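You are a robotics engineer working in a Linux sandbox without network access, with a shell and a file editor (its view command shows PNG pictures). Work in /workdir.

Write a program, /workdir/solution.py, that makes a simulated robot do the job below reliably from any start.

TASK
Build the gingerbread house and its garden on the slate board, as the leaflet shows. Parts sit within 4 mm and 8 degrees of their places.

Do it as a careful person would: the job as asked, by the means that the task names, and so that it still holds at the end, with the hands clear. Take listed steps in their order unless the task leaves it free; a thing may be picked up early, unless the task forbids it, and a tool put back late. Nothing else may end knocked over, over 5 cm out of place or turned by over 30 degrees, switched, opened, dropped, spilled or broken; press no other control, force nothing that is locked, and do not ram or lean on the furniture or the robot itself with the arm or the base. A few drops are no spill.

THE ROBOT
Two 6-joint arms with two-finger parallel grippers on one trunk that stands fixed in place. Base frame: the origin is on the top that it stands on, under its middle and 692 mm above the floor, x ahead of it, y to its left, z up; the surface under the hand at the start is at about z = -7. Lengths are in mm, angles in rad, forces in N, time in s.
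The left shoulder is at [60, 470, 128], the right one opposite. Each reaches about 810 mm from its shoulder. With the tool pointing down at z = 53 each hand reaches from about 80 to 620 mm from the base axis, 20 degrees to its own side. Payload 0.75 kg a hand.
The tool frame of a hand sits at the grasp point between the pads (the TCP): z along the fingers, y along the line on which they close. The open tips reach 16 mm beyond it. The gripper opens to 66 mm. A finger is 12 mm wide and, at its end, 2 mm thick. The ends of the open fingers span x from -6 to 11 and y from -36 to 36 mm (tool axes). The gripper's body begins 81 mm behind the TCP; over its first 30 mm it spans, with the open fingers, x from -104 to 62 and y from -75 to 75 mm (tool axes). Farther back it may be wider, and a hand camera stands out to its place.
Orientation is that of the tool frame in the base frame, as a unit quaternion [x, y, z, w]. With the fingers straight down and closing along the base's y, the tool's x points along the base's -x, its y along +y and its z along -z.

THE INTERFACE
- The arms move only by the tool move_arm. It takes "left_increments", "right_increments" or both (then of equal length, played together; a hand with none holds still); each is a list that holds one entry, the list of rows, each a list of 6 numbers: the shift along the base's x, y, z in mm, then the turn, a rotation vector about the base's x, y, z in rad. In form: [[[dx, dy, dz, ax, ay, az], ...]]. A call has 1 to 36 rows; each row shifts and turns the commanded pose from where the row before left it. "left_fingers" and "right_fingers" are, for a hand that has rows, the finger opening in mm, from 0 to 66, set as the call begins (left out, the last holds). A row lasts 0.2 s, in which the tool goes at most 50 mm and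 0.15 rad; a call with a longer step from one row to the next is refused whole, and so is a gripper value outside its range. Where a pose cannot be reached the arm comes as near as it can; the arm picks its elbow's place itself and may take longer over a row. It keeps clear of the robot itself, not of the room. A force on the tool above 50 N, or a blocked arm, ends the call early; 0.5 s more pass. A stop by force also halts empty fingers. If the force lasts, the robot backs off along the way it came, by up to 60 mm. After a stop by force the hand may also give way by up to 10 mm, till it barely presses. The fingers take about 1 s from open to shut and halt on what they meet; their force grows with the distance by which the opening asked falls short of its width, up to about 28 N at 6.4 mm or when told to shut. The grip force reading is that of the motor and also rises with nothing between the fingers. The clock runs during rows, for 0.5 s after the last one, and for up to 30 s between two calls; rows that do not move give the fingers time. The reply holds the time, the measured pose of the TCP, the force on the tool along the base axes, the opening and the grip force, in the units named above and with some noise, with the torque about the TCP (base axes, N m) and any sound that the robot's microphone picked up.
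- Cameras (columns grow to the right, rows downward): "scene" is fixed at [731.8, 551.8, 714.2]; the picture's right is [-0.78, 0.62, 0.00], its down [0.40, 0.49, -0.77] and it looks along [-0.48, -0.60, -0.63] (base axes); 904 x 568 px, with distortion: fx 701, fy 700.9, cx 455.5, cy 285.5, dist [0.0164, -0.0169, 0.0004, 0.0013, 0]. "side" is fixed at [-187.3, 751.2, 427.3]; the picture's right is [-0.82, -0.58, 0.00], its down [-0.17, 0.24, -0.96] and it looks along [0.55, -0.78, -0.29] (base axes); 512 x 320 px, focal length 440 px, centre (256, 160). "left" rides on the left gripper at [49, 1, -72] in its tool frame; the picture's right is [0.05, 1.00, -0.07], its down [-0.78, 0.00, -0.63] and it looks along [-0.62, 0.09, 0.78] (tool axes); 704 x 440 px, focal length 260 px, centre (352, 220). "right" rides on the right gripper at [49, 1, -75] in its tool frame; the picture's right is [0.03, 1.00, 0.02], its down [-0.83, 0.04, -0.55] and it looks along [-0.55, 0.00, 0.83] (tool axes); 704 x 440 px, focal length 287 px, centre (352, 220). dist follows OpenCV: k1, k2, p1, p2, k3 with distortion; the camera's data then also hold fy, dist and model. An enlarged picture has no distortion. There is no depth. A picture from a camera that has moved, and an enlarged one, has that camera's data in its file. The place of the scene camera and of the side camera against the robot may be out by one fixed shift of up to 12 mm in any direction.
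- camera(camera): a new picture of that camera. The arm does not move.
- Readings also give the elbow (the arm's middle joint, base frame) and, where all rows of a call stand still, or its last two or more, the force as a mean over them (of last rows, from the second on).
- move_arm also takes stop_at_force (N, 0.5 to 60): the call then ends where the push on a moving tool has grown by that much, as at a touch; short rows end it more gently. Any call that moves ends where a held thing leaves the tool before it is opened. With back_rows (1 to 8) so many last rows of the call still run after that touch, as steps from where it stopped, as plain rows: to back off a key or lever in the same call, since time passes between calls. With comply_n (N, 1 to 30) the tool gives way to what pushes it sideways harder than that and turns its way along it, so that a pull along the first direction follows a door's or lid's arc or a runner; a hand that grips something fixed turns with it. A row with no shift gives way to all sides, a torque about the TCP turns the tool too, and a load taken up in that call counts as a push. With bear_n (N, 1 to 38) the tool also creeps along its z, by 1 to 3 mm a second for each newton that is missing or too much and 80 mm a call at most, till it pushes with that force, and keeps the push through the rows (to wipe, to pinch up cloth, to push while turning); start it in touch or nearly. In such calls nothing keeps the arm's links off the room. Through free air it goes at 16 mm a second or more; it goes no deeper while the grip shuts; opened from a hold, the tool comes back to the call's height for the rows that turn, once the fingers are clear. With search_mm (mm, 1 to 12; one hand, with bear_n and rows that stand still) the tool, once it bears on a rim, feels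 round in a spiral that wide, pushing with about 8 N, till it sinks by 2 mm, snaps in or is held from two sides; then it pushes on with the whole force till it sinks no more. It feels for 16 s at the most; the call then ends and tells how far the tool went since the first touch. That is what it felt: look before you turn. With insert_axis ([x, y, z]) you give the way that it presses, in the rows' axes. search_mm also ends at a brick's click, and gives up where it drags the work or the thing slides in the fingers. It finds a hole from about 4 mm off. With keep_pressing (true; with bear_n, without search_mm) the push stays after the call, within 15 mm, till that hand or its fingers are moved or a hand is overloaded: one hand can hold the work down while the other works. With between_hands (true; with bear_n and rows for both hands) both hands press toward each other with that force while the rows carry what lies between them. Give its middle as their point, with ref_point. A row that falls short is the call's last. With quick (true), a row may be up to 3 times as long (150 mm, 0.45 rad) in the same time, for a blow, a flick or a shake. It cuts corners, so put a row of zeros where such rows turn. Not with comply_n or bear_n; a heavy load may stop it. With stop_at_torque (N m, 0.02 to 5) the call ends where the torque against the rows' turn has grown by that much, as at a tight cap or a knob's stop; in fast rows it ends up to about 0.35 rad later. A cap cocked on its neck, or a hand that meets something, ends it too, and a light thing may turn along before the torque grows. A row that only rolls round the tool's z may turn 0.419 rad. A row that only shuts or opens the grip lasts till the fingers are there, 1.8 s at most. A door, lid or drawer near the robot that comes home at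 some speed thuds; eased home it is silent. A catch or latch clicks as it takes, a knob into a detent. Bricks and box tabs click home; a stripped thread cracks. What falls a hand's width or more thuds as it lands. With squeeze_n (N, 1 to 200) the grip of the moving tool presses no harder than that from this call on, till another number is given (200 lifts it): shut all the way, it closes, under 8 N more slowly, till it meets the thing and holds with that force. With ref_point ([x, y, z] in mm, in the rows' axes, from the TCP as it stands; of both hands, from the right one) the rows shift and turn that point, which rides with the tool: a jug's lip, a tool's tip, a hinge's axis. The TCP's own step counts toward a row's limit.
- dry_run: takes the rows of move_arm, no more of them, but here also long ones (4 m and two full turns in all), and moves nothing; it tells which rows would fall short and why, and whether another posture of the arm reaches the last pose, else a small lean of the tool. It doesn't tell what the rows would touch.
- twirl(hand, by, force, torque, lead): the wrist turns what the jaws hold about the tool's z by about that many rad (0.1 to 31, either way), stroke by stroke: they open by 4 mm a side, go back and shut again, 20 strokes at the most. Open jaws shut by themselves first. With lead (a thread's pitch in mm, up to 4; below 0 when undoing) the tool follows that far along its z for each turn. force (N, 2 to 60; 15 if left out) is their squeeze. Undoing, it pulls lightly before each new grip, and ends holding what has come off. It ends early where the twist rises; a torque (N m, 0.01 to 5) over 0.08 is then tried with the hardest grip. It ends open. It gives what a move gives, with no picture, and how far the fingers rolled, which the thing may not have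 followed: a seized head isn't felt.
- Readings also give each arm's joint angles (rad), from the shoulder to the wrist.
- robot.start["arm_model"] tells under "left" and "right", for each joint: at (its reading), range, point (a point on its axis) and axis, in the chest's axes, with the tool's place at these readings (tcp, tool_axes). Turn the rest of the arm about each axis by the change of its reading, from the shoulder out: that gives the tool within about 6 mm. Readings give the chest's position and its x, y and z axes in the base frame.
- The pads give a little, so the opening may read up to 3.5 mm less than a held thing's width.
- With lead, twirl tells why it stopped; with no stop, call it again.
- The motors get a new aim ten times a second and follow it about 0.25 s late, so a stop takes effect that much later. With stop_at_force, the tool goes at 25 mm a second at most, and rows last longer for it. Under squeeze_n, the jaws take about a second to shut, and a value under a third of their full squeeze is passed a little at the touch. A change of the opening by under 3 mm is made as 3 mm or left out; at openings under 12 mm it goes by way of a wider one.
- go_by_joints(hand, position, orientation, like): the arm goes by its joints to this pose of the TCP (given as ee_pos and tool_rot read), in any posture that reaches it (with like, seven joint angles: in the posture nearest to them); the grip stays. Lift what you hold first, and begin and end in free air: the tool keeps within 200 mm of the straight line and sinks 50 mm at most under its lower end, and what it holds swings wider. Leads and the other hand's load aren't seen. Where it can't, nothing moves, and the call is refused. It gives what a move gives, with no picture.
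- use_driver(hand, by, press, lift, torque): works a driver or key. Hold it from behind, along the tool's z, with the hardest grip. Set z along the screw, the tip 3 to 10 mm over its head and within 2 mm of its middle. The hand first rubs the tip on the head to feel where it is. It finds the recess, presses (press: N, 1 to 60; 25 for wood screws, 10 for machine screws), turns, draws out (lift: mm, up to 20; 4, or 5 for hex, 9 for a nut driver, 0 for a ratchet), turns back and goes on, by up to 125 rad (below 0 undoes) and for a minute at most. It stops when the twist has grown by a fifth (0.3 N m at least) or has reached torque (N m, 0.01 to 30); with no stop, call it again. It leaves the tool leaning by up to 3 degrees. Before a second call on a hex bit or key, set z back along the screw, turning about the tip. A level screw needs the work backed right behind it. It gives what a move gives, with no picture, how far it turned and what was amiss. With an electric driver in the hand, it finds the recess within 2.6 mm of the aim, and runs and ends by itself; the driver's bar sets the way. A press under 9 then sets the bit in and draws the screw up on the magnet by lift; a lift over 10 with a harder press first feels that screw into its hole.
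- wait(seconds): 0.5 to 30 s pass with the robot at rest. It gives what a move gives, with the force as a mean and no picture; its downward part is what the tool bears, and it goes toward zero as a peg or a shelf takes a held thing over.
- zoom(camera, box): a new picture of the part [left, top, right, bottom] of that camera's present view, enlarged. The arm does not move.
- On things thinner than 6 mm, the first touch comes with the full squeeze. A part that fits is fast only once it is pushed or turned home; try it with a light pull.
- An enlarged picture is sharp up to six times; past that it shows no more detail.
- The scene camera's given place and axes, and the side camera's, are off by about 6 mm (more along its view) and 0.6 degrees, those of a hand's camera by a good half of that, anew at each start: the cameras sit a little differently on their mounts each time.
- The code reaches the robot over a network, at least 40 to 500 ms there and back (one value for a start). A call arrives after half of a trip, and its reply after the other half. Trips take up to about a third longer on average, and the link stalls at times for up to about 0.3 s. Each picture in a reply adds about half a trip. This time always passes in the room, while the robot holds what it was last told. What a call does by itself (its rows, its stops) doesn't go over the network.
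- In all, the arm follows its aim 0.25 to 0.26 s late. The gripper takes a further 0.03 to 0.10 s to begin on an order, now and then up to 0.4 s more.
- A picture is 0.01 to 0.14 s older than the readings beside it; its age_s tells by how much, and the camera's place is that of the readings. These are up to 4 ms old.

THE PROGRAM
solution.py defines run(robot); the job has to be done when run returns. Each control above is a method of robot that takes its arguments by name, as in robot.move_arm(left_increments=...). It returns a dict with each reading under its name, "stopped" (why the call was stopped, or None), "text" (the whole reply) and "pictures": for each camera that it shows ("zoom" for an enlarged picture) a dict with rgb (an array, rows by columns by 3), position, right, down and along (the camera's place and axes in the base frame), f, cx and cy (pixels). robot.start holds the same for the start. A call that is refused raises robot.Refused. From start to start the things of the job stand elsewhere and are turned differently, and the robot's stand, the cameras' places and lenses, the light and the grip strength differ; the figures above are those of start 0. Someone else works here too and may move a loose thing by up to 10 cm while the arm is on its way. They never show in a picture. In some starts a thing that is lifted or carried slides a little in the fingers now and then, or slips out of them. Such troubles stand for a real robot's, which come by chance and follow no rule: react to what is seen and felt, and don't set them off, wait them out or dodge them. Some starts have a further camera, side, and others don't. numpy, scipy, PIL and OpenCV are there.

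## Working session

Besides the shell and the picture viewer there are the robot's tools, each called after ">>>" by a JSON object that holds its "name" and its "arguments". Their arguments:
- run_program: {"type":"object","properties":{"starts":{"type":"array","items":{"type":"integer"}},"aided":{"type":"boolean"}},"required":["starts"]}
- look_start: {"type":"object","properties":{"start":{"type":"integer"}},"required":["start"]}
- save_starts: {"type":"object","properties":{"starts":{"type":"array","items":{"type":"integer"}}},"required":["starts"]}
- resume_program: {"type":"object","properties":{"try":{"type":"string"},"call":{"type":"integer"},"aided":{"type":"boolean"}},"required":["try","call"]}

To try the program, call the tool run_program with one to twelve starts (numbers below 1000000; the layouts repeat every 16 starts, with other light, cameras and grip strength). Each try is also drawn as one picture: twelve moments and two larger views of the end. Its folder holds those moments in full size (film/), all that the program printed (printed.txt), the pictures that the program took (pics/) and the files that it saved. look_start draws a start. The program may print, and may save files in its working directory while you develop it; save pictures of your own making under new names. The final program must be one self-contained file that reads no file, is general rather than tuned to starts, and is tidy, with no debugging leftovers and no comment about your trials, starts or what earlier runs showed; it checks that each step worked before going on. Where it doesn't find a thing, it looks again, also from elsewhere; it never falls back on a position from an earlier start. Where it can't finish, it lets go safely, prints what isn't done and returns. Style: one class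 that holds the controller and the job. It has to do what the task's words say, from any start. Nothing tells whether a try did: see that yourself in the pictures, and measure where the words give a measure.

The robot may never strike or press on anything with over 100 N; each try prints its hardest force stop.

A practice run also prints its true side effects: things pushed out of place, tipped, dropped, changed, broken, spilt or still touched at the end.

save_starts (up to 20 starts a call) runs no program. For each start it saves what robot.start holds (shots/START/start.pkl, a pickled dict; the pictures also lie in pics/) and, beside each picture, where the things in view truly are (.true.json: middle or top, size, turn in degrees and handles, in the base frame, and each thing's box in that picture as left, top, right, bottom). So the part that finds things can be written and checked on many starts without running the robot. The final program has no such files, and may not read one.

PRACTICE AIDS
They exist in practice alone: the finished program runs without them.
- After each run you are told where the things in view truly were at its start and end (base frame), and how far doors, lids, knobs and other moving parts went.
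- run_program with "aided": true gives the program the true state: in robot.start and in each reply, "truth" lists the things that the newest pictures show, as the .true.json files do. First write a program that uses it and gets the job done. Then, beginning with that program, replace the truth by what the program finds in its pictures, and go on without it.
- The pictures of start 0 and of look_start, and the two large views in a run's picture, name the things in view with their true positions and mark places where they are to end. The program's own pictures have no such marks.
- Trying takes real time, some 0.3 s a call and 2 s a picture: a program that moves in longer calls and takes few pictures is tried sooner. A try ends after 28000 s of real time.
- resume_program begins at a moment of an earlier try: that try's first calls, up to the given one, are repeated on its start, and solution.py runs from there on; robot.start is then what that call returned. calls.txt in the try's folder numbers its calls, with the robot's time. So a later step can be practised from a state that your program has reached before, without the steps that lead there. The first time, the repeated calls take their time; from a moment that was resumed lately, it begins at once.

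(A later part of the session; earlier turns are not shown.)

```bash
cd /workdir && cat src/50_see.py
```

```text
    # ------------------------------------------------------------------------------------------ seeing

    def snap(self, name, points=None, rim=25):
        """A picture from a camera, enlarged onto the points if any are given; None if it can't see them."""
        camera = self.cameras[name]
        pose = self.lens_pose(camera)
        low, high = np.zeros(2), camera.size
        if points is not None:
            pixels, depth = project(Record(pose=pose, f=camera.f, centre=camera.centre), points)
            if not in_frame(camera, pixels, depth).any():
                return None
            half = np.maximum(np.ptp(pixels, axis=0) / 2 + rim * camera.f / max(depth.mean(), 50), camera.size / 12)
            half = camera.size * min((half / camera.size).max(), 0.5)
            middle = np.clip((pixels.min(0) + pixels.max(0)) / 2, half, camera.size - half)
            low, high = middle - half, middle + half
        data = self.robot.zoom(camera=name, box=[int(round(v)) for v in (*low, *high)])["pictures"]["zoom"]
        return self.develop(camera, data)

    def develop(self, camera, data):
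        rgb = cv2.GaussianBlur(np.asarray(data["rgb"], np.float32), (0, 0), 0.7)
        return Record(camera=camera, rgb=rgb, tones=tones(rgb), f=data["f"],
                      centre=np.array([data["cx"], data["cy"]]) - 0.5, size=np.array(rgb.shape[1::-1]),
                      q=camera.arm.q if camera.arm else None, stands=self.stands(), pose=self.lens_pose(camera))

    def stands(self):
        return [(arm, arm.q, arm.gap) for arm in self.arms]

    def behind_robot(self, eye, points, stands):
        """Which of the points the arms hide from the eye."""
        hidden = np.zeros(len(points), bool)
        for arm, q, gap in stands:
            back = inverse(self.links(arm, q))
            eyes, ends = carry(back, eye), carry(back, points)
            own = length(eyes[5]) < 110
            for link, planes in LINK_SOLIDS[:5] if own else LINK_SOLIDS:
                hidden |= crosses(planes, eyes[link], ends[link], 5)
            for side, planes in FINGER_SOLIDS:
                hidden |= crosses(planes, eyes[5] - Y * side * gap / 2, ends[5] - Y * side * gap / 2, 1.2 if own else 2.5)
        return hidden

    def first_hits(self, eye, points):
        """How far behind each point the eye's ray meets a thing (below 0: before it), and its stuff."""
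        first, stuff = np.full(len(points), np.inf), np.full(len(points), TABLE)
        for thing in self.things:
            back = inverse(self.model(thing))
            at, met = shape_hits(thing.shape, carry(back, eye), (points - eye) @ back[:3, :3].T)
            first, stuff = np.minimum(at, first), np.where(at < first, met, stuff)
        return (first - 1) * length(points - eye), stuff

    def edge_points(self, thing, eye, samples):
        """Where these samples of the thing's edges show from the eye, and their normals across the view.
        A normal leads out of the thing, or at a crease away from the face that looks upwards."""
        model = self.model(thing)
        point, along, first, second = np.moveaxis(thing.shape.edges[samples] @ model[:3, :3].T / self.scale, 1, 0)
        point = point * self.scale + model[:3, 3]
        view = unit(point - eye)
        crease = dot(first, view) * dot(second, view) > 0
        outward = np.where(crease[:, None], np.sign(first - second)[:, 2:] * (second - first), first + second)
        normal = unit(np.cross(along, view))
        normal *= np.sign(dot(normal, outward))[:, None]
        bulge = np.where(crease[:, None], unit(first + second), normal) - (first + second) / (1 + dot(first, second))[:, None]
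        return point + thing.shape.bevel[samples, None] * self.scale * bulge, normal

    def outlines(self, picture, things, most=140):
        """For each of the things, the samples of its edges that should stand out in the picture."""
        eye, drafts = picture.pose[:3, 3], []
        for thing in things:
            model = self.model(thing)
            point, along, first, second = np.moveaxis(thing.shape.edges, 1, 0)
            view, up = unit(point - carry(inverse(model), eye)), unit(model[2, :3])
            shown = np.array([dot(first, view), dot(second, view)])
            rise = np.array([first @ up, second @ up])
            lit = ((rise > 0.6) & (shown < -0.25)).any(0) & np.isin(thing.shape.stuff, (GINGER, WOOD))
            crease = lit & (shown < -0.2).all(0) & (rise.min(0) < 0.3)
            pixels, depth = project(picture, carry(model, point))
            samples = np.flatnonzero(((shown[0] * shown[1] < 0) | crease) & (np.abs(dot(along, view)) < 0.95)
                                     & in_frame(picture, pixels, depth) & (depth < 2.2 * picture.f))
            limit = most * (2 + 3 * (len(thing.shape.solids) > 1))
            if len(samples) > limit:
                samples = samples[np.linspace(0, len(samples) - 1, limit).astype(int)]
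            if len(samples):
                drafts.append((thing, samples, crease[samples], lit[samples], *self.edge_points(thing, eye, samples)))
        if not drafts:
            return []
        beside = np.concatenate([point + 1.2 * normal * ~crease[:, None] for _, _, crease, _, point, normal in drafts])
        gaps, stuffs = self.first_hits(eye, beside)
        gaps[self.behind_robot(eye, beside, picture.stands)] = -np.inf
        cuts, found = np.cumsum([len(draft[1]) for draft in drafts])[:-1], []
        for (thing, samples, crease, lit, point, normal), gap, behind in zip(drafts, np.split(gaps, cuts), np.split(stuffs, cuts)):
            stuff = thing.shape.stuff[samples]
            step = crease | (lit & (behind == stuff) & (gap > 3))
            cues = np.where(step, LIT, CUES[stuff, behind])
            kept = (cues != NO_CUE) & (gap > np.where(stuff == CLIP, 2, -2))
            if kept.sum() >= 4:
                found.append(Record(thing=thing, picture=picture, samples=samples[kept], cues=cues[kept],
                                    points=point[kept], normals=normal[kept]))
        return found

    def linearise(self, track):
        """Works out how the track's points move across their normals, in pixels, as the state changes."""
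        picture = track.picture
        track.pixels, depth = project(picture, track.points)
        flat = (track.normals @ picture.pose[:3, :3])[:, :2]
        track.across, track.grain = unit(flat), picture.f / depth
        gain = track.normals * (track.grain / length(flat))[:, None]
        track.rows = np.c_[gain, np.cross(track.points, gain), dot(gain, track.points)]
        track.motion = self.thing_motion(track.thing) - self.lens_motion(picture)
        track.state = self.state

    def fuse(self, pictures, things):
        """Fits the state to the things' outlines in the pictures. Each thing is left with the count of its
        edge samples that should show and the share that did; things that don't match are left out."""
        for picture in pictures:
            picture.pose = self.lens_pose(picture.camera, picture.q)
        tracks = [track for picture in pictures for track in self.outlines(picture, things)]
        prior = self.state
        for thing in things:
            thing.shown, thing.matched = 0, 0.0
        while tracks:
            covariance = self.settle_tracks(pictures, tracks)
            for thing in things:
                hits = [track.hits for track in tracks if track.thing is thing]
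                if hits:
                    thing.shown, thing.matched = sum(map(len, hits)), np.concatenate(hits).mean()
            for picture in pictures:
                picture.matched = np.concatenate([[0]] + [track.hits for track in tracks if track.picture is picture]).mean()
            sound = [track for track in tracks if track.picture.camera.arm or track.picture.matched > 0.55]
            if len(sound) == len(tracks):
                sound = [track for track in tracks if track.thing.matched > 0.4]
            if len(sound) == len(tracks):
                self.covariance = covariance
                break
            tracks, self.state = sound, prior
        for picture in pictures:
            picture.pose = self.lens_pose(picture.camera, picture.q)
        return tracks

    def settle_tracks(self, pictures, tracks):
        """Draws the outlines onto the edges near them, with an ever narrower reach."""
        prior = self.state
        for round_, breadth in enumerate(np.geomspace(1.3, 0.06, 9)):
            for picture in pictures if round_ % 3 == 0 else ():
                picture.pose = self.lens_pose(picture.camera, picture.q)
            for track in tracks:
                if round_ % 3 == 0:
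                    track.points, track.normals = self.edge_points(track.thing, track.picture.pose[:3, 3], track.samples)
                    self.linearise(track)
                    doubt = track.motion @ self.covariance @ track.motion.T
                    track.doubt = np.minimum(np.sqrt(np.abs(dot(track.rows @ doubt, track.rows))), 16)
                    track.noise = np.hypot(0.45, 0.15 * track.grain)
                    reach = (2.2 * breadth * track.doubt + 3 * track.noise).max() + 1
                    track.where, track.fit = edge_candidates(track.picture, track.pixels, track.across, track.cues, reach)
                width = np.hypot(1.5 * track.noise, breadth * track.doubt)
                expected = track.rows @ (track.motion @ (self.state - track.state))
                votes = track.fit * np.exp(-0.5 * ((track.where - expected[:, None]) / width[:, None]) ** 2)
                total = votes.sum(1)
                track.offsets, track.hits = dot(votes, track.where) / (total + 1e-12), total > 0.12
                track.weights = total / (total + 0.15) * (1.5 / width) ** 2 / (1 + len(total) / 40)
            self.state, covariance = self.correct(prior, tracks)
        return covariance

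    def outline_scores(self, tracks, motions, width):
        """For each rigid motion of the tracks' outlines, the summed contrast across them."""
        total = np.zeros(len(motions))
        for track in tracks:
            picture = track.picture
            reach = np.maximum(width, 1.3 * length(track.points - picture.pose[:3, 3]) / picture.f)[:, None]
            lens = np.c_[np.eye(3)[:, :2] * picture.f, np.r_[picture.centre, 1]] @ inverse(picture.pose)[:3]
            views = (lens @ motions).astype(np.float32).reshape(-1, 4)
            pixels = []
            for points in (track.points - reach * track.normals, track.points + reach * track.normals):
                seen = (views @ np.c_[points, np.ones(len(points))].T.astype(np.float32)).reshape(len(motions), 3, -1)
                pixels.append(np.moveaxis(seen[:, :2] / np.maximum(seen[:, 2:], 1), 1, -1))
            total += contrast(picture, *pixels, track.cues).sum(1)
        return total

    def search(self, things, pictures, frame, spread, count=1200):
        """The rigid motion of the things, within about this spread along and about the frame's axes, that
        lays their outlines best on the pictures; and the mean contrast there."""
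        tracks = [track for picture in pictures for track in self.outlines(picture, things, 25 + 60 // len(things))]
        if not tracks:
            return np.eye(4), 0.0
        tries = self.random.uniform(-1, 1, (count, 6))
        tries *= np.abs(tries) * spread
        tries[0] = 0
        for width, share in ((3.0, 0.15), (2.2, 0.08), (1.5, 0.04), (1.0, 0.02), (0.7, 0)):
            scores = self.outline_scores(tracks, frame @ twist(tries) @ inverse(frame), width)
            best = tries[np.argsort(-scores)[:10]]
            tries = np.r_[best, np.repeat(best, 18, 0) + self.random.normal(size=(180, 6)) * spread * share]
        return frame @ twist(best[0]) @ inverse(frame), scores.max() / sum(len(track.cues) for track in tracks)
```

```bash
cd /workdir && cat src/60_find.py
```

```text
    # ----------------------------------------------------------------------------------------- finding

    def find_board(self, pictures):
        """Finds the board by its clips, and fits the arms' and cameras' errors to where they show."""
        clips = self.board.shape.clips
        matches = [match_clips(picture, clips, self.table + SLAB + 6) for picture in pictures]
        matches = [match for match in matches if match]
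        groups = [[b for b in matches if abs(a.place - b.place) < 130 and abs(np.angle(a.factor / b.factor)) < 0.4]
                  for a in matches]
        matches = max(groups, key=lambda group: sum(len(match.found) for match in group), default=[])
        if sum(len(match.found) for match in matches) < 10:
            return False
        place, factor = np.mean([(match.place, match.factor) for match in matches], 0)
        self.put(self.board, shift((place.real, place.imag, self.table)) @ turn(2, np.angle(factor)), ON_TABLE)
        self.loosen(self.board.index, ON_TABLE[1])
        prior = self.state
        for tolerance in (100, 30, 10, 5, 3, 3):
            tracks = []
            for match in matches:
                picture = match.picture
                picture.pose = self.lens_pose(picture.camera, picture.q)
                points = np.repeat(carry(self.model(self.board), clips[match.found]), 2, 0)
                axes = np.tile(picture.pose[:3, :2].T, (len(match.found), 1))
                track = Record(thing=self.board, picture=picture, points=points,
                               normals=unit(np.cross(axes, points - picture.pose[:3, 3])))
                self.linearise(track)
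                track.offsets = dot(np.repeat(match.pixels, 2, 0) - track.pixels, track.across)
                track.weights = 0.25 / (1 + (track.offsets / tolerance) ** 2)
                tracks.append(track)
            self.state, covariance = self.correct(prior, tracks)
        self.covariance = covariance
        self.fuse_each([match.picture for match in matches], [self.board])
        for picture in pictures:
            picture.pose = self.lens_pose(picture.camera, picture.q)
        return True

    def find_camera(self, camera):
        """Works out how a fixed camera truly sits, from the known things in its view."""
        things = [thing for thing in self.things if thing.shape.stuff.any()]
        picture = self.snap(camera.name, self.outline_points(self.board), 110)
        if picture:
            motion, _ = self.search(things, [picture], picture.pose, 3.5 * CAMERA_ERRORS * (0, 0, 1, 1, 1, 1), 5000)
            camera.mount = inverse(motion) @ picture.pose
            self.forget(camera.index, CAMERA_ERRORS * (0.2, 0.2, 1, 0.1, 0.1, 1))
            lever = np.cross(np.eye(3), carry(inverse(camera.mount), self.middle(self.board)))
            orbit = np.r_[-lever.T, np.eye(3)] * CAMERA_ERRORS[3]
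            self.covariance[np.ix_(camera.index, camera.index)] += orbit @ orbit.T
            camera.sound = bool(self.fuse([picture], things)) and self.matches(things) > 150

    def find_again(self, thing, pictures):
        """Looks for a known thing, with all that it carries, near to where it was."""
        if not self.knows(thing):
            return False
        pose, views = self.pose(thing), self.best_views(pictures, thing, 6)
        motion, score = self.search([thing] + self.riders(thing), views, pose, 2 * ON_TABLE[1], 4000)
        if score > 0.4:
            self.put(thing, motion @ pose, ON_TABLE)
        return score > 0.4

    def fuse_each(self, pictures, things):
        """Fuses pictures that were taken at different stands of the arms."""
        for picture in pictures:
            self.fuse([picture], things)
            for arm in self.arms:
                self.forget(arm.index[24:], JOINT_NOISE)

    def unhidden(self, picture):
        """A mask, eight times coarser than the picture, of where no arm is in the way."""
        if not hasattr(picture, "clear"):
            pixels = np.stack(np.meshgrid(*(np.arange(0, n + 8, 8) for n in picture.size)), -1)
            rays = np.insert((pixels - picture.centre) / picture.f, 2, 1, axis=-1).reshape(-1, 3)
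            hidden = self.behind_robot(picture.pose[:3, 3], carry(picture.pose, 3000 * rays), picture.stands)
            picture.clear = ~ndimage.binary_dilation(hidden.reshape(pixels.shape[:2]))
        return picture.clear

    def level_map(self, pictures, images, cell, height):
        """The mean of the images over a level grid at this height, from those pictures that see it."""
        points, total, count = map_points(cell, self.table + height), 0.1, 0.4
        for picture, image in zip(pictures, images):
            pixels, depth = project(picture, points)
            seen = in_frame(picture, pixels, depth, 1) & pick(self.unhidden(picture), pixels / 8)
            total, count = total + seen * pick(image, pixels), count + seen
        return (total / count).astype(np.float32)

    def likely_poses(self, layers, cell, reach, turns, count):
        """The level poses at which templates fit their maps best. Each layer is a map and a function that
        gives the signed distance of points (x, y) from the thing's section at that height."""
        span = np.arange(-(reach // cell), reach // cell + 1) * cell
        grid = np.stack(np.meshgrid(span, span, indexing="ij"), -1)
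        scores = []
        for yaw in turns:
            score = 0
            for image, section in layers:
                distance = section(grid @ turn(2, yaw)[:2, :2])
                inside, around = distance <= 0, (distance > 3) & (distance < 18)
                kernel = inside / max(inside.sum(), 1) - 0.6 * around / around.sum()
                score = score + cv2.filter2D(image, -1, kernel.astype(np.float32), borderType=cv2.BORDER_CONSTANT)
            scores.append(score / len(layers))
        scores = np.array(scores)
        peaks = np.argwhere((scores == ndimage.maximum_filter(scores, (5, 9, 9), mode="wrap")) & (scores > 0.25))
        peaks = peaks[np.argsort(-scores[tuple(peaks.T)])[:count]]
        return [(scores[k, i, j], shift((*(MAP_LOW + (i * cell, j * cell)), self.table)) @ turn(2, turns[k]))
                for k, i, j in peaks]

    def find_rack(self, rack, pictures):
        """Finds a rack as a brown oblong of its size; whatever stands in it moves with it."""
        half = rack.shape.high[:2] * self.scale
        images = [cv2.morphologyEx(brownness(picture, 0.3), cv2.MORPH_CLOSE, np.ones((7, 7))) for picture in pictures]
        layers = [(self.level_map(pictures, images, 5, height * self.scale) ** 2, lambda xy: (np.abs(xy) - half).max(-1))
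                  for height in (3, RACK_TOP)]
        before = self.pose(rack) if self.riders(rack) else None
        others = [self.middle(other) for other in self.racks if other is not rack and self.knows(other)]
        results = []
        for fit, pose in self.likely_poses(layers, 5, 175, np.arange(36) * np.pi / 36, 8):
            if any(length(pose[:3, 3] - other) < 110 for other in others) or len(results) == 3:
                continue
            if before is not None and pose[:3, 0] @ before[:3, 0] < 0:
                pose = pose @ turn(2, np.pi)
            self.put(rack, pose, ON_TABLE)
            motion, score = self.search([rack] + self.riders(rack), self.best_views(pictures, rack, 5), pose,
                                        (16, 16, 0, 0, 0, 0.1), 800)
            results.append((score + fit, score, motion @ pose))
        _, score, pose = max(results, key=lambda result: result[0], default=(0, 0, before))
        if pose is not None:
            self.put(rack, pose, ON_TABLE)
        return score > 0.2

    def knows(self, thing):
        return among(thing, self.things)

    def best_views(self, pictures, thing, count):
        """Those of the pictures that show the most of the thing."""
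        points = carry(self.model(thing), self.random.uniform(thing.shape.low, thing.shape.high, (60, 3)))

        def worth(picture):
            pixels, depth = project(picture, points)
            seen = in_frame(picture, pixels, depth) & pick(self.unhidden(picture), pixels / 8)
            return (seen * np.minimum(picture.f / np.maximum(depth, 50), 1.5)).mean()
        return [picture for picture in sorted(pictures, key=worth, reverse=True)[:count] if worth(picture) > 0.1]

    def read_rack(self, rack, parts, pictures):
        """Works out which of the parts stands in which slot of the rack, and where along it. Gives the
        lead of that reading over the next best one."""
        slots = [self.pose(rack) @ self.sized(shift((0, y, RACK_FLOOR))) for y in rack.shape.slots]
        kinds = sorted({part.kind for part in parts})
        standing_in = {}
        for _ in range(3):
            scores, poses = np.zeros((len(slots), len(parts))), {}
            for (i, base), kind in itertools.product(enumerate(slots), kinds):
                things, self.trial.shape = self.things, self.shapes[kind]
                self.things = [thing for thing in things if thing is not standing_in.get(i)
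                               and (standing_in or thing.on is not rack)]
                self.put(self.trial, base, IN_SLOT)
                tracks = [track for picture in pictures for track in self.outlines(picture, [self.trial], 400)]
                self.things = things
                offsets = np.arange(-30, 30.1, 0.75)
                tries = base @ shift(np.outer(offsets, X))
                fits = self.outline_scores(tracks, tries @ inverse(base), 1.3) - 0.25 * np.abs(offsets)
                poses[i, kind] = tries[fits.argmax()]
                scores[i, [part.kind == kind for part in parts]] = fits.max() - 0.35 * sum(len(t.cues) for t in tracks)
            rows, columns = linear_sum_assignment(-scores)
            settled = all(i in standing_in and standing_in[i].kind == parts[j].kind for i, j in zip(rows, columns))
            standing_in = {i: parts[j] for i, j in zip(rows, columns)}
            for i, part in standing_in.items():
                self.put(part, poses[i, part.kind], IN_SLOT, on=rack)
            if settled:
                break
        return min(scores[i, j] + scores[k, m] - scores[i, m] - scores[k, j] for (i, j), (k, m)
                   in itertools.combinations(zip(rows, columns), 2) if parts[j].kind != parts[m].kind)

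    def find_candy(self, pictures):
        """Finds the candy stick as a strip of red and white stripes."""
        candy, half = self.candy, np.array([62, 5]) * self.scale
        images = [stripiness(picture) for picture in pictures]
        results = []
        for lift in (0, 8, 18, 28):
            layer = self.level_map(pictures, images, 4, lift + CANDY_RADIUS), lambda xy: (np.abs(xy) - half).max(-1)
            for fit, pose in self.likely_poses([layer], 4, 88, np.arange(36) * np.pi / 36, 1):
                propped = self.gap_around(candy, pose) < 0
                if propped or not lift:
                    results.append((fit, shift(lift * Z) @ pose, PROPPED if propped else LYING))
        if not results:
            return False
        _, pose, play = max(results, key=lambda result: result[0])
        pivot = candy.shape.middle * self.scale
        self.put(candy, pose, play, pivot=pivot)
        views = self.best_views(pictures, candy, 6)
        motion, score = self.search([candy], views, pose @ shift(pivot), play[1])
        self.put(candy, motion @ pose, play, pivot=pivot)
        self.fuse_each(views, [candy])
        self.dbg = [round(float(r[0]), 2) for r in results], round(float(score), 2)
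        return score > 0.3

    def gap_around(self, part, pose):
        """How far the part at this pose would keep from the other known things."""
        centres = carry(pose, part.shape.rim[:, :3] * self.scale)
        return min((shape_distance(thing.shape, carry(inverse(self.model(thing)), centres)) - part.shape.rim[:, 3]).min()
                   for thing in self.things if thing is not part)

    def known_mask(self, picture):
        """The pixels that known things take up."""
        mask = np.zeros(picture.size[::-1], np.uint8)
        for thing in self.things:
            pixels, depth = project(picture, carry(self.model(thing), thing.shape.edges[:, 0]))
            if (depth > 30).any():
                cv2.fillConvexPoly(mask, cv2.convexHull(pixels[depth > 30].astype(np.int32)), 1)
        return cv2.dilate(mask, np.ones((9, 9))) > 0

    def find_leaflet(self, pictures):
        """Finds the leaflet on its stand by its grid of dark prints: its place, turn, lean and size."""
        self.remove(self.leaflet)
        around = np.array([(0, 0, 0), (-50, 0, -22), (50, 0, -22), (-48, 0, 24), (0, 0, -42)])
        spots = (np.array(PRINTS)[:, None] + around).reshape(-1, 3)
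        shades = [np.where(self.known_mask(picture), np.nan, cv2.GaussianBlur(picture.tones[..., 1], (0, 0), 3.5))
                  for picture in pictures]

        def rate(tries):
            poses = shift(tries[:, :3]) @ turn(2, tries[:, 3]) @ turn(0, -tries[:, 4])
            points, scores = carry(poses, spots * tries[:, 5, None, None]), np.zeros(len(tries))
            for picture, shade in zip(pictures, shades):
                near = np.flatnonzero(in_frame(picture, *project(picture, points[:, ::3 * len(around)])).any(1))
                pixels, depth = project(picture, points[near].reshape(-1, len(PRINTS), len(around), 3))
                seen = (in_frame(picture, pixels, depth) & pick(self.unhidden(picture), pixels / 8)).all(-1)
                light = pick(shade, pixels)
                darker = (light[..., 1:].min(-1) + light[..., 1:].mean(-1)) / 2 - light[..., 0]
                scores[near] += np.nansum(seen * np.clip(np.tanh(darker) - 0.2, -0.3, 1), 1)
            return scores

        tries = self.random.uniform((300, -600, self.table, -2.5, 0.4, 0.93),
                                    (760, 600, self.table, -0.65, 0.4, 1.1), (60000, 6))
        for share in np.geomspace(1, 0.15, 14):
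            scores = np.concatenate([rate(some) for some in np.array_split(tries, len(tries) // 5000 + 1)])
            best = tries[np.argsort(-scores)[:int(100 * share ** 2) + 8]]
            noise = self.random.normal(size=(25 * len(best), 6)) * (18, 18, 0, 0.08, 0.05, 0.04) * share
            tries = np.r_[best, np.repeat(best, 25, 0) + noise]
        self.leaflet.matched, self.leaflet.fit = scores.max(), best[0]
        if scores.max() > 6:
            self.leaflet.shape = leaflet_shape(best[0, 4], best[0, 5] / self.scale)
            self.put(self.leaflet, shift(best[0, :3]) @ turn(2, best[0, 3]), ON_TABLE)

    def find_rest(self, pictures):
        """Finds the small wooden rest that came with the candy stick."""
        self.remove(self.rest)
        half = self.rest.shape.high[:2] * self.scale - 2
        images = [brownness(picture, 0.3) * ~self.known_mask(picture) for picture in pictures]
        low = self.level_map(pictures, images, 4, 8) - self.level_map(pictures, images, 4, 70)
        for fit, pose in self.likely_poses([(low, lambda xy: (np.abs(xy) - half).max(-1))], 4, 68, np.arange(24) * np.pi / 24, 1):
            if fit > 0.42:
                self.put(self.rest, pose, ON_TABLE)

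    def map_room(self, pictures):
        """Maps whatever else stands on the table: that is where the ground is neither bare nor under a known
        thing. The wary map takes all of it to be tall; the lean one leaves out what the cameras see through."""
        ground = map_points(ROOM_CELL, self.table)
        heights = (np.arange(60) + 0.5) * ROOM_CELL
        cells = (ground[:, :, None] + np.outer(heights[heights < TALLEST], Z)).astype(np.float32)
        apart = np.full(ground.shape[:2], np.inf)
        for thing in self.things:
            local = carry(inverse(self.model(thing)), ground + Z * (self.middle(thing)[2] - self.table))
            apart = np.minimum(apart, np.maximum(thing.shape.low - local, local - thing.shape.high).max(-1))
        plain, empty = np.zeros((2,) + cells.shape[:3])
        for picture in pictures:
            patches, known = bare_patches(picture), self.known_mask(picture)
            pixels, depth = project(picture, ground[(apart > 12) & (apart < 36)])
            of_table = np.bincount(pick(patches, pixels[in_frame(picture, pixels, depth)]), minlength=patches.max() + 1) > 25
            pixels, depth = project(picture, cells)
            seen = in_frame(picture, pixels, depth, 1) & pick(self.unhidden(picture), pixels / 8)
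            plain += seen * pick(np.where(known, 0.3, np.where(patches > 0, 1, -0.4)), pixels)
            empty += seen * pick(np.where(known, 0.5, np.where(of_table[patches] & (patches > 0), 1, -0.25)), pixels)
        plates = (ground[..., 0] < 180) & (np.abs(ground[..., 1]) > 325)
        post = length(ground[..., :2] - (-7, 0)) < 56
        unknown = (apart > 14) & ~ndimage.binary_dilation(plates | post, iterations=4)
        footing = ndimage.binary_opening((plain[..., :3].mean(-1) < 0) & unknown, np.ones((3, 3)))
        footing = ndimage.binary_dilation(footing, iterations=2) & unknown
        filled = ndimage.binary_opening(footing[..., None] & (empty < 0.2), np.ones((2, 2, 2)))
        rooted = ndimage.binary_propagation(filled & (cells[..., 2] < 40), mask=ndimage.binary_dilation(filled, iterations=2))
        pole = length(ground[..., None, :2] - np.outer(10 - 0.266 * heights, X[:2])) < 22
        self.rooms, self.skylines = [], []
        for skyline in (footing * TALLEST, ((filled & rooted) * (cells[..., 2] - self.table)).max(-1), 0):
            skyline = skyline + 10.0 * plates + 105.0 * post
            skyline[:, [0, -1]] = TALLEST
            self.skylines.append(skyline)
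            distances = ndimage.distance_transform_edt((heights > skyline[..., None]) & ~pole)
            self.rooms.append((distances.astype(np.float32) - 0.5) * ROOM_CELL)
        self.room = self.rooms[0]
```

```bash
cd /workdir && cat src/70_move.py src/80_plan.py
```

```text
    # ------------------------------------------------------------------------------------------ moving

    def aim(self, arm, q, effort):
        """The command that holds these joint readings with this effort, but for the arm's own lead."""
        return self.as_read(arm, q + np.clip(effort, -joint_slack(q), joint_slack(q)) - SAG * joint_loads(q))

    def rows_for(self, arm, way):
        """The rows that lead through these joint readings, with each joint's friction taken up."""
        rows, sense = [], np.zeros(6)
        for before, q in zip([arm.q, *way], way):
            sense = np.clip(sense + (q - before) / 0.002, -1, 1)
            aim = self.aim(arm, q, sense * joint_slack(q))
            aim = shift(aim[:3, 3]) @ twist(arm.lead) @ shift(-aim[:3, 3]) @ aim
            row = step_between(arm.command, aim)
            count = int(max(length(row[:3]) / 49, length(row[3:]) / 0.149)) + 1
            rows += [row / count] * count
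            arm.command = aim
            arm.lead_doubt += length((q - before) * JOINT_REACH) / 250
        return np.array(rows)

    def play(self, moves, touching=False, **options):
        """Runs the rows of one arm or of both together. Unless it may be touching something, an arm learns
        how far its command has to lead it. Raises RuntimeError if an arm was stopped."""
        count = max(len(rows) for _, rows in moves)
        padded = {arm.name + "_increments": np.pad(rows, ((0, count - len(rows)), (0, 0))) for arm, rows in moves}
        for first in range(0, count, 36):
            reply = self.robot.move_arm(**{key: [rows[first:first + 36].tolist()] for key, rows in padded.items()}, **options)
            halted = reply["stopped"] or "out of reach" in reply["text"]
            if halted:
                break
        for arm in self.arms:
            self.read(arm, reply)
        for arm, _ in moves:
            self.forget(arm.index[24:], JOINT_NOISE)
            if halted:
                arm.command, arm.lead_doubt = self.as_read(arm, arm.q), 100.0
            if halted or not (touching or self.pressure(arm) > TOUCH):
                arm.lead_doubt /= arm.lead_doubt + 1
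                arm.lead += arm.lead_doubt * (step_between(self.aim(arm, arm.q, arm.effort), arm.command) - arm.lead)
        if halted:
            raise RuntimeError("an arm was stopped: %s" % (reply["stopped"] or "out of reach"))
        if not touching and any(self.pressure(arm) > 2.5 * TOUCH for arm, _ in moves):
            raise RuntimeError("an arm came down on something")

    def lever(self, arm):
        return length(link_frames(arm.q)[5, :2, 3])

    def pressure(self, arm):
        """How hard the hand presses down, from the shoulder's torque beyond its friction."""
        return (arm.effort - joint_slack(arm.q))[1] * STIFFNESS[1] * 1000 / self.lever(arm)

    def set_fingers(self, arm, opening):
        """Opens the fingers so far, or at 0 shuts them gently, and waits till they are at rest."""
        for _ in range(4):
            gap = arm.gap
            if abs(gap - opening) > 2:
                self.play([(arm, np.zeros((1, 6)))], True, squeeze_n=200 if gap > 13 < opening else SQUEEZE,
                          **{arm.name + "_fingers": opening})
            if abs(arm.gap - gap) < 1:
                break

    def paced(self, arm, nodes, pace=42.0):
        """Joint readings along straight lines through the nodes, a row apart, with a soft start and end."""
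        fine = np.concatenate([np.linspace(a, b, 40) for a, b in zip([arm.q, *nodes], nodes)])
        poses = self.as_read(arm, fine)
        steps = step_between(poses[:-1], poses[1:])
        gone = np.r_[0, np.cumsum(np.maximum(length(steps[:, :3]) / pace, length(steps[:, 3:]) / 0.145) + 1e-9)]
        ramp = np.arange(1, int(gone[-1]) + 4) / 3
        marks = np.cumsum(np.minimum(np.minimum(ramp, ramp[::-1]), 1))
        return np.stack([np.interp(marks / marks[-1] * gone[-1], gone, joint) for joint in fine.T], -1)

    def steer(self, arm, tool, touching=False):
        """Moves the tool straight towards this true pose; gives what is left of the way."""
        start = self.tool(arm)
        step = step_between(start, tool)
        count = int(max(length(step[:3]) / 7, length(step[3:]) / 0.08)) + 1
        way = self.joints_for(arm, blend(start, tool, np.arange(count + 1) / count))
        self.play([(arm, self.rows_for(arm, way[1:] + arm.q - way[0]))], touching)
        return step_between(self.tool(arm), tool)

    def settle(self, arm, tool, tolerance, touching=False):
        """Steers the tool until it is within the tolerances along its own x, y and z, or bears on something."""
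        for _ in range(4):
            left = step_between(self.tool(arm), tool)
            there = (np.abs(left[:3] @ tool[:3, :3]) < tolerance).all() and length(left[3:]) < 0.015
            if there or self.pressure(arm) > TOUCH:
                break
            self.steer(arm, tool, touching)

    def lower(self, arm, tool_at, start, end, boldness=1.0):
        """Lowers the tool from level to level, by strides that are harmless for the arm's stiffness at this
        reach. Tells whether it got to the end without being held up."""
        stride = boldness * np.clip(self.lever(arm) ** 2 / 50e3, 1.8, 3.6)
        for level in np.linspace(start, end, int(max(start - end, 0) / stride) + 2)[1:]:
            if all(self.pressure_after(arm, tool_at(level)) > 6.4 for _ in range(2)):
                return False
        return True

    def pressure_after(self, arm, tool):
        """Steers the tool; gives how hard it then presses, with each mm that it stays too high counted as 2 N."""
        return -2 * self.steer(arm, tool, True)[2] + self.pressure(arm)

    # --------------------------------------------------------------------------------------- clearances

    def hand_balls(self, gap, part=None, seat=None):
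        """Balls that fill the fingers, and outline the part that they hold at this seat."""
        balls = finger_balls(gap)
        if part is None:
            return balls
        rim = carry(seat, part.shape.rim[:, :3] * self.scale)
        load = np.concatenate([rim, np.broadcast_to(part.shape.rim[:, 3:], rim.shape[:-1] + (1,))], -1)
        return np.concatenate([np.broadcast_to(balls, rim.shape[:-2] + balls.shape), load], -2)

    def body(self, arm, q, hand=None):
        """The centres and radii of balls that fill the arm at these joint readings; its hand is as it is
        now unless other balls are given for it."""
        if hand is None:
            hand = self.hand_balls(arm.gap, arm.held, arm.held and inverse(self.tool(arm)) @ self.pose(arm.held))
        links = self.links(arm, q)
        frames = links[:, LINK_BALLS[:, 0].astype(int)]
        centres = (frames[..., :3, :3] @ LINK_BALLS[:, 1:4, None])[..., 0] + frames[..., :3, 3]
        radii = np.r_[LINK_BALLS[:, 4] + 3, hand.reshape(-1, *hand.shape[-2:])[0, :, 3]]
        return np.concatenate([centres, carry(links[:, 5], hand[..., :3])], 1), radii

    def room_at(self, points):
        """How far the points are from what the map holds."""
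        cells = (points - np.r_[MAP_LOW, self.table + ROOM_CELL / 2]) / ROOM_CELL
        mapped = ndimage.map_coordinates(self.room, np.moveaxis(cells, -1, 0), order=1, mode="nearest")
        return np.minimum(mapped, MAP_HIGH[1] + 60 - np.abs(points[..., 1]))

    def clearance(self, arm, q, hand=None, spared=(), alone=False):
        """How far the arm keeps from everything but the spared things, at each of these joint readings.
        Unless it is alone, that includes the other arm and the postures which that arm has claimed."""
        centres, radii = self.body(arm, q, hand)
        free = np.minimum(centres[..., 2] - self.table, self.room_at(centres))
        own = length(centres[:, FIRST_HAND:, None] - centres[:, None, :FIRST_FOREARM]) - radii[:FIRST_FOREARM]
        free[:, FIRST_HAND:] = np.minimum(free[:, FIRST_HAND:], own.min(-1))
        reach = np.broadcast_to(radii + 40, free.shape)
        for thing in self.things:
            if thing.arm is None and not among(thing, spared):
                near = length(centres - self.middle(thing)) < length(thing.shape.high - thing.shape.middle) + reach
                local = carry(inverse(self.model(thing)), centres[near])
                free[near] = np.minimum(free[near], shape_distance(thing.shape, local, reach[near]) * self.scale)
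        if not alone:
            other = self.other(arm)
            stands, widths = self.body(other, np.r_[[other.q], other.claim])
            for stand in stands:
                free = np.minimum(free, (cdist(centres.reshape(-1, 3), stand) - widths).min(1).reshape(free.shape))
        return np.minimum((free - radii)[:, FIRST_MOVING:].min(1), 45)

    def high_postures(self, arm, count):
        """Random joint readings with the hand well above the table."""
        places = self.random.uniform((150, -120, 190), (480, 520, 360), (count, 3)) * (1, arm.side, 1)
        outward = np.arctan2(places[:, 1] - arm.shoulder[1, 3], places[:, 0] - arm.shoulder[0, 3])
        lean, roll = self.random.uniform((0, -2.6), (1.0, 2.6), (count, 2)).T
        q = self.joints_for(arm, shift(places) @ turn(2, outward) @ turn(1, np.pi - lean) @ turn(2, roll))
        return q[joint_room(q) > 0.05]

    def route(self, arm, goal, alone=False, care=0.75):
        """The corners of a clear path to these joint readings, or None."""
        ends = np.array([arm.q, goal])
        tools = self.links(arm, ends)[:, 5]
        near = [shift(up * Z) @ tools @ shift(-back * Z) for up in (0, 30, 70, 120, 180) for back in (0, 40, 90)][1:]
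        near = np.r_[self.joints_for(arm, np.concatenate(near)), ends - (0, 0.2, 0, 0, 0, 0), ends - (0, 0.4, 0, 0, 0, 0)]
        far = self.high_postures(arm, 40)
        far[::2, 5] = ends[:, 5].mean()
        nodes = np.r_[ends, near[joint_room(near) > 0], far[joint_room(far) > 0]]
        free = self.clearance(arm, nodes, alone=alone)
        kept = (free > min(free[:2].min() + 2, BERTH) * care / 0.75) | (np.arange(len(nodes)) < 2)
        nodes, free = nodes[kept], free[kept]
        spans = cdist(nodes * JOINT_REACH, nodes * JOINT_REACH)
        costs, checked = spans + 25, set()
        for _ in range(150):
            before = dijkstra(costs, indices=0, return_predecessors=True)[1]
            if before[1] < 0:
                break
            path = [1]
            while path[0]:
                path.insert(0, before[path[0]])
            for a, b in set(zip(path, path[1:])) - checked:
                shares = np.linspace(0, 1, int(spans[a, b] / 12) + 3)
                way = nodes[a] + np.outer(shares, nodes[b] - nodes[a])
                needed = np.minimum(free[a] + 0.06 * spans[a, b] * shares, free[b] + 0.06 * spans[a, b] * shares[::-1])
                needed = np.minimum(np.minimum(care * needed, needed) - 1, BERTH)
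                if joint_room(way).min() < min(0, joint_room(ends).min()) or (
                        self.clearance(arm, way, alone=alone) < needed)[1:-1].any():
                    costs[a, b] = costs[b, a] = np.inf
                    break
                checked.add((a, b))
            else:
                return nodes[path[1:]]
        return self.route(arm, goal, alone, care / 2) if care > 0.5 else None

    def travel(self, arm, *goals, meeting=False):
        """Takes the arm to the first of these joint readings that it can get to. Unless they are to meet,
        the other arm makes way if it has to."""
        for goal in goals:
            if meeting or self.clearance(arm, goal[None]) > min(self.clearance(arm, goal[None], alone=True) - 1, BERTH):
                nodes = self.route(arm, goal)
                if nodes is not None:
                    break
        else:
            nodes = None if meeting else self.route(arm, goals[0], alone=True)
            if nodes is None:
                raise RuntimeError("no clear way for the %s arm" % arm.name)
            self.make_way(self.other(arm), self.paced(arm, nodes)[::-2])
        self.play([(arm, self.rows_for(arm, self.paced(arm, nodes)))])

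    def approach(self, arm, tools, meeting=False):
        """Takes the tool to the first of these poses, with the other arm clear of all of them."""
        postures = self.joints_for(arm, np.array(tools))
        other, arm.claim = self.other(arm), postures
        crowded = self.clearance(other, other.q[None]) < min(self.clearance(other, other.q[None], alone=True) - 1, BERTH)
        arm.claim = postures[:0]
        if crowded and not meeting:
            self.make_way(other, postures)
        self.travel(arm, postures[0], meeting=meeting)
        return postures

    def make_way(self, arm, postures):
        """Moves the arm clear of these postures of the other one."""
        other = self.other(arm)
        claim, other.claim = other.claim, np.r_[other.claim, postures]
        spots = np.r_[[arm.q], self.high_postures(arm, 200)]
        costs = length((spots - arm.q) * JOINT_REACH) - 30 * self.clearance(arm, spots)
        other.claim = claim[:0]
        nodes = next((nodes for nodes in (self.route(arm, spot) for spot in spots[np.argsort(costs)[:4]])
                      if nodes is not None), None)
        other.claim = claim
        if nodes is None:
            raise RuntimeError("the %s arm can't make way" % arm.name)
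        if length(nodes[-1] - arm.q):
            self.play([(arm, self.rows_for(arm, self.paced(arm, nodes)))])

    # ---------------------------------------------------------------------------------------- planning

    def grips(self, shape):
        """The ways to hold a part: the tool's poses in its frame, their costs, and which pairs leave room
        for both hands at once. The second half are the first ones turned about the part's upright axis."""
        if not hasattr(shape, "grips"):
            pads, leans = np.insert(shape.holds, 1, 0, axis=1) * self.scale, np.radians(np.arange(-90, 91, 10))
            poses = (shift(pads)[:, None] @ turn(1, np.pi + leans) @ shift(-PAD)).reshape(-1, 4, 4)
            costs = (np.abs(pads[:, :1]) / 70 + 0.5 * leans ** 2).ravel()
            outline = carry(inverse(poses), shape.edges[:, 0] * self.scale) - PAD
            depth = (-outline[..., 2] * (np.abs(outline[..., 0]) < 9)).max(1)
            fit = (depth < STANDOFF - 16) & (outline[..., 2].min(1) > -62)
            poses = np.r_[poses[fit], turn(2, np.pi) @ poses[fit]]
            hands = carry(poses, rim_balls(np.array(HAND_OUTLINE), 0, 30)[:, :3])
            apart = np.array([polygon_distance(self.hand_outline, carry(back, hands)).min(1) for back in inverse(poses)])
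            shape.grips = Record(poses=poses, costs=np.tile(costs[fit], 2), apart=np.minimum(apart, apart.T))
        return shape.grips

    def strain(self, arm, tools, hand, spared=(), least=1.0):
        """The cost of going through tool poses, given by stage and by candidate: infinite where one is out of
        reach or leaves less than the least clearance, and raised where it comes near to that."""
        q = self.joints_for(arm, tools)
        room, costs = joint_room(q).min(0), np.full(tools.shape[1], np.inf)
        fit = (room > 0) & (np.ptp(q, axis=0).max(-1) < 1.5)
        if fit.any():
            hand = hand[fit] if hand.ndim == 3 else hand
            free = np.min([self.clearance(arm, stage[fit], hand, spared, alone=True) for stage in q], 0)
            costs[fit] = np.where(free > least, 2 * np.exp((least - free) / (3 + least)), np.inf)
        return costs + 1.5 * np.exp(-np.abs(room) / 0.1) + np.exp((0.36 - q[..., 2].min(0)) / 0.2)

    def pick_costs(self, arm, part):
        """For each grip, the cost of taking the part with it; a part in a hand has only the grip that it is in."""
        tools = self.pose(part) @ self.grips(part.shape).poses
        if part.arm:
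            misses = length(step_between(tools, self.tool(arm)) * (1, 1, 1, 60, 60, 60))
            return np.where((misses == misses.min()) & (part.arm is arm), 0, np.inf)
        top = self.lift_height(part)
        stages = [tools @ shift(-back * Z) for back in (0, 18, STANDOFF)] + [shift(up * Z) @ tools for up in (top / 2, top)]
        return self.strain(arm, np.array(stages), finger_balls(self.opening(part)), [part])

    def lift_height(self, part):
        return max(part.place.gates if part.place else (), default=12) * self.scale + 24

    def opening(self, part):
        return OPENING + (part.shape.high[1] - THICK / 2) * 2

    def site(self, place):
        return self.pose(place.on) @ self.sized(place.pose) if place.on else place.pose

    def retreat(self, tool, back, place):
        """The tool's pose, or poses, drawn back so far from a part that was let go at this place. A roof panel
        rests on the lower finger, which therefore leaves up the slope so as not to drag it aside."""
        if place and place.kind == "roof panel":
            uphill = np.cross(self.site(place)[:3, 0], tool[..., :3, 1])
            return shift(back * uphill * np.sign(uphill[..., 2:])) @ tool
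        return tool @ shift(-back * Z)

    def place_costs(self, arm, place, part):
        """For each grip, the cost of setting the part down with it, and where against the place it is let go."""
        grips = self.grips(part.shape).poses
        costs, ends = np.full(len(grips), np.inf), np.tile(np.eye(4), (len(grips), 1, 1))
        fingers = np.concatenate([finger_balls(self.opening(part) - less) for less in (7, 12)])
        for rank, end in enumerate(RELEASES.get(place.kind, [np.eye(4)])):
            tools = self.site(place) @ end @ grips
            top = max(place.gates, default=0) * self.scale + 28 - end[2, 3]
            stages = [self.retreat(tools, back, place) for back in (0, 18, STANDOFF)]
            stages += [shift(up * Z) @ tools for up in (top / 2, top)]
            cost = self.strain(arm, np.array(stages), fingers, [part]) + 0.25 * rank
            ends[cost < costs], costs = end, np.minimum(cost, costs)
        return costs, ends

    def plan(self, place, part):
        """The cheapest way of the part to its place, as a cost, a chain of (arm, grip) with a handover between
        each two, and the pose against the place at which the part is let go."""
        grips = self.grips(part.shape)
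        count = len(grips.poses)
        busy = np.array([[np.inf if arm.held and arm.held is not part else 0] for arm in self.arms])
        costs, ends = map(np.array, zip(*(self.place_costs(arm, place, part) for arm in self.arms)))
        turned = np.roll(costs, count // 2, 1)
        ends = np.where((turned < costs)[..., None, None], np.roll(ends, count // 2, 1) @ turn(2, np.pi), ends)
        handover = np.where(grips.apart > 5, 2.2 + 2 * np.exp((5 - grips.apart) / 4), np.inf)
        ahead = [np.minimum(costs, turned) + grips.costs + busy]  # by the count of handovers still to come
        for _ in range(2):
            ahead.append((handover + ahead[-1][::-1, None]).min(-1) + 0.6 * grips.costs + busy)
        total = np.array(ahead) + [self.pick_costs(arm, part) for arm in self.arms]
        left, side, grip = np.unravel_index(total.argmin(), total.shape)
        chain = [(self.arms[side], grip)]
        for later in ahead[:left][::-1]:
            side = 1 - side
            grip = (handover[grip] + later[side]).argmin()
            chain.append((self.arms[side], grip))
        return Record(cost=total.min(), place=place, part=part, chain=chain, end=ends[side, grip])

    def meeting(self, giver, grip):
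        """The giver's joint readings at which the other hand can take its part with this grip."""
        part, taker = giver.held, self.other(giver)
        held = inverse(self.pose(part)) @ self.tool(giver)
        down, across = unit(held[:3, 2] + grip[:3, 2]), unit(grip[:3, 2] - held[:3, 2]) * giver.side
        middle = shift((held[:3, 3] + grip[:3, 3]) / 2)
        middle[:3, :3] = np.c_[np.cross(down, across), across, -down]
        spots = self.random.uniform((190, -120, 170, -0.5, -1.2, -0.7), (460, 120, 330, 0.5, 0.4, 0.7), (400, 6))
        poses = twist(spots) @ inverse(middle)
        costs = self.strain(giver, np.array([poses @ held, poses @ held @ shift(-STANDOFF * Z)]),
                            self.hand_balls(OPENING, part, inverse(held)), least=12)
        costs += self.strain(taker, np.array([poses @ grip, poses @ grip @ shift(-STANDOFF * Z)]),
                             finger_balls(OPENING), least=12)
        if not np.isfinite(costs.min()):
            raise RuntimeError("no room to hand the %s over" % part.kind)
        return self.joints_for(giver, poses[(costs + 0.4 * np.abs(spots[:, 4])).argmin()] @ held)

    def viewpoint(self, arm, points, facing, groups, taken=()):
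        """The few joint readings from which the arm's camera best sees each group of things about these points.
        It should look along the direction facing, or against it, and not as in the pictures already taken."""
        camera, middle = self.cameras[arm.name], points.mean(0)
        nearest = 140 + 0.7 * length(points - middle).max()
        heading, dip, roll, distance = self.random.uniform((-np.pi, 0.2, -np.pi, nearest), (np.pi, 1.4, np.pi, 520), (4000, 4)).T
        rays = shift(middle) @ turn(2, heading) @ turn(1, np.pi / 2 + dip) @ shift(-np.outer(distance, Z))
        q = self.joints_for(arm, rays @ turn(2, roll) @ turn(0, -0.25) @ inverse(camera.mount))
        worth = (2 * np.minimum(np.abs(rays[:, :3, 2] @ facing), 0.7) - distance / 250
                 - length((q - arm.q) * JOINT_REACH) / 900)
        for picture in taken:
            worth -= np.exp(-length(unit(middle - picture.pose[:3, 3]) - rays[:, :3, 2]) / 0.4)
        best = np.flatnonzero(joint_room(q) > 0.05)
        best = best[np.argsort(-worth[best])[:250]]
        best = best[self.clearance(arm, q[best], finger_balls(WIDE)) > 22][:36:3]
        if not len(best):
            raise RuntimeError("no view for the %s hand" % arm.name)
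        other = self.other(arm)
        for i in best:
            view = Record(pose=self.lens_pose(camera, q[i]), f=camera.f * 2, centre=camera.centre * 2, size=camera.size * 2,
                          stands=[(arm, q[i], WIDE), (other, other.q, other.gap)])
            for group in groups:
                shown = [track.points for track in self.outlines(view, group)] + [np.zeros((0, 3))]
                worth[i] += np.log(8 + (cdist(np.concatenate(shown), points).min(1) < 40).sum())
        return q[best[np.argsort(-worth[best])[:4]]]
```

```bash
cd /workdir && cat src/85_look.py
```

```text
    # ----------------------------------------------------------------------------------------- looking

    def overview(self):
        """Takes both hands along their stations over the table and gives the pictures."""
        pictures = []
        for x, y, z, heading, lean, roll in STATIONS:
            goals = []
            for arm in self.arms:
                angles = np.radians((heading * arm.side, 180 + lean, roll * arm.side)) + self.random.normal(size=3) * 0.04
                tool = shift((x, y * arm.side, z)) @ turn(2, angles[0]) @ turn(1, angles[1]) @ turn(0, angles[2])
                goals.append((arm, solve_joints(inverse(arm.shoulder) @ tool)))
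            if self.rooms and (not pictures or any(arm.held for arm in self.arms)):
                for arm, goal in goals:
                    if self.clearance(arm, goal[None], alone=True) > BERTH:
                        self.travel(arm, goal)
                    if not arm.held:
                        self.set_fingers(arm, WIDE)
            else:
                self.play([(arm, self.rows_for(arm, self.paced(arm, [goal]))) for arm, goal in goals])
            pictures += [self.snap(arm.name) for arm in self.arms]
        return pictures

    def survey(self):
        """Finds the board, the racks, all parts and whatever stands in the way."""
        pictures, whole = self.overview(), self.snap("scene")
        if not (self.find_again(self.board, pictures) or self.find_board(pictures + [whole])):
            raise RuntimeError("the board was not found")
        for rack in self.racks:
            if not (self.find_again(rack, pictures) or self.find_rack(rack, pictures + [whole])):
                raise RuntimeError("the %s was not found" % rack.kind)
        self.fuse_each(pictures, [self.board] + self.racks)
        unread = [rack for rack in self.racks if not rack.studied]
        for rack in unread:
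            self.read_rack(rack, rack.stock, self.best_views(pictures, rack, 4))
        for camera in self.cameras.values():
            if not camera.sound:
                self.find_camera(camera)
        if whole.camera.sound:
            whole.pose = self.lens_pose(whole.camera)
            pictures.append(whole)
        if not (self.candy.arm or self.in_place(self.candy) or self.find_candy(pictures)):
            self.remove(self.candy)
        self.find_leaflet(pictures)
        self.find_rest(pictures)
        self.map_room(pictures)
        for rack in unread:
            self.study_rack(rack)
        self.surveyed = True

    def outline_points(self, thing):
        return carry(self.model(thing), thing.shape.edges[::max(1, len(thing.shape.edges) // 60), 0])

    def study_rack(self, rack):
        """Takes close views of a rack until it is sure which part stands in which slot."""
        arm, pictures, things = self.arms[int(self.middle(rack)[1] < 0)], [], [rack] + rack.stock
        while len(pictures) < 4:
            points = np.concatenate([self.outline_points(thing) for thing in things])
            self.travel(arm, *self.viewpoint(arm, points, self.pose(rack)[:3, 1] * 1.4, [rack.stock], pictures))
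            pictures.append(self.snap(arm.name, points))
            self.fuse(pictures[-1:], [rack, self.board])
            if len(pictures) > 1 and self.read_rack(rack, rack.stock, pictures) > 60:
                break
        self.fuse_each(pictures, things)
        for part in rack.stock:
            part.slot = Record(kind="slot", on=rack, pose=shift(part.seat[:3, 3] * (0, 1, 1)), gates=(RACK_TOP - RACK_FLOOR,), play=IN_SLOT)
        rack.studied = True

    def seen(self, *things):
        """Whether the last look recognised these things, taken together."""
        shown = sum(thing.shown for thing in things)
        return shown >= 12 and self.matches(things) > 0.42 * shown

    def matches(self, things):
        return sum(thing.shown * thing.matched for thing in things)

    def look(self, names, points, subject=None):
        """Fits the things about these points to new pictures. The subject, a held part or a thing on the table is
        searched for if it matches poorly; any other thing that does so is noted as missed."""
        pictures = [self.snap(name, points) for name in names if self.cameras[name].sound]
        pictures = [picture for picture in pictures if picture]
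        things = [thing for thing in self.things if thing.shape.stuff.any()
                  and shape_distance(thing.shape, carry(inverse(self.model(thing)), points)).min() < 60]
        for thing in self.things:
            thing.shown = 0
        prior = self.state, self.covariance
        self.fuse(pictures, things)
        for thing in sorted(things, key=lambda thing: bool(thing.on)):
            if thing is subject or not thing.on:
                prior = self.follow_up(thing, things, pictures, prior)
        for thing in things:
            if thing.shown > 80:
                thing.missed = thing.matched < 0.3
        return pictures

    def follow_up(self, thing, things, pictures, prior):
        """Searches for a thing that seems to have been displaced, in those pictures that don't show it edge on,
        and keeps the find if the things then fit clearly better. Gives the prior for any further fit."""
        group, frame, seat = [thing] + self.riders(thing), self.pose(thing) @ shift(thing.pivot), thing.seat
        shown, matches = sum(other.shown for other in group), self.matches(things)
        if shown - self.matches(group) < max(18, 0.3 * shown):
            return prior
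        views = [picture for picture in pictures if thing.shape.stuff[0] != GINGER
                 or abs(unit(self.middle(thing) - picture.pose[:3, 3]) @ frame[:3, 1]) > 0.25]
        motion, score = self.search(group, views, frame, thing.play[1])
        if score < max(self.search(group, views, frame, np.zeros(6), 10)[1] + 0.12, 0.3):
            return prior
        before = self.state, self.covariance, [(other.shown, other.matched) for other in things]
        thing.seat = seat @ twist(self.state[thing.index]) @ inverse(frame) @ motion @ frame
        self.state, self.covariance = moved = prior[0].copy(), prior[1].copy()
        self.state[thing.index] = 0
        self.loosen(thing.index, thing.play[1] / 10)
        self.fuse(pictures, things)
        shown = sum(other.shown for other in group)
        if self.matches(things) - matches > max(18, 0.18 * shown) and self.matches(group) > 0.6 * shown:
            return moved
        thing.seat, self.state, self.covariance = seat, *before[:2]
        for other, result in zip(things, before[2]):
            other.shown, other.matched = result
        return prior

    def examine(self, arm, points, facing, groups, helpers=(), pictures=None):
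        """Looks from up to three new places, until each group of things has been recognised."""
        pictures = [] if pictures is None else pictures
        for _ in range(3):
            self.travel(arm, *self.viewpoint(arm, points, facing, groups, pictures))
            self.set_fingers(arm, WIDE)
            pictures += self.look(helpers or [arm.name], points, groups[0][0])
            if all(self.seen(*group) for group in groups):
                return True
        return False

    def misfit(self, part, pose):
        """How far the part is from this pose, either way round, in units of what is allowed."""
        middle = shift(part.shape.middle * self.scale)
        steps = step_between(pose @ turn(2, np.array([0, np.pi])) @ middle, self.pose(part) @ middle)
        if part is self.candy:
            steps[:, 3:] = np.cross(pose[:3, 0], self.pose(part)[:3, 0])
        return max(length(steps[0, :3]) / 4, length(steps[:, 3:]).min() / np.radians(8))

    def in_place(self, part):
        return among(part.place, self.places) and not part.astray

    def doubtful(self):
        """The parts that count as placed, but no longer seem to sit well."""
        return [part for part in self.parts if self.in_place(part) and not self.covered(part)
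                and (part.missed or self.misfit(part, self.site(part.place)) > TOLERATED)]

    def covered(self, part):
        """Whether a part of a later step sits on this one."""
        later = [other for other in self.parts if self.in_place(other) and other.place.step > part.place.step]
        return any(shape_distance(part.shape, carry(inverse(self.model(part)) @ self.model(other), other.shape.edges[:, 0])).min() < 3
                   for other in later)

    def inspect(self, part):
        """Looks afresh from two sides how a placed part sits."""
        site, pictures = self.site(part.place), []
        self.note_placed(part, part.place)
        self.loosen(part.index, 2 * IN_PLACE[0])
        arm = min(self.arms, key=lambda arm: (bool(arm.held), length(self.tool(arm)[:3, 3] - site[:3, 3])))
        if sum(self.examine(arm, self.outline_points(part), site[:3, 1], [[part]], self.cameras, pictures) for _ in range(2)):
            part.astray, part.missed = self.misfit(part, site) > TOLERATED, False
        else:
            self.remove(part)

    def review(self):
        """Looks over the whole board with each hand."""
        parts, pictures = self.riders(self.board), []
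        for part in parts:
            self.loosen(part.index, IN_PLACE[0])
        for arm, facing in zip(self.arms, self.pose(self.board)[:3, :2].T):
            self.examine(arm, np.array([self.middle(part) for part in parts]), facing, [[self.board] + parts],
                         self.cameras, pictures)
        self.reviewed = True
```

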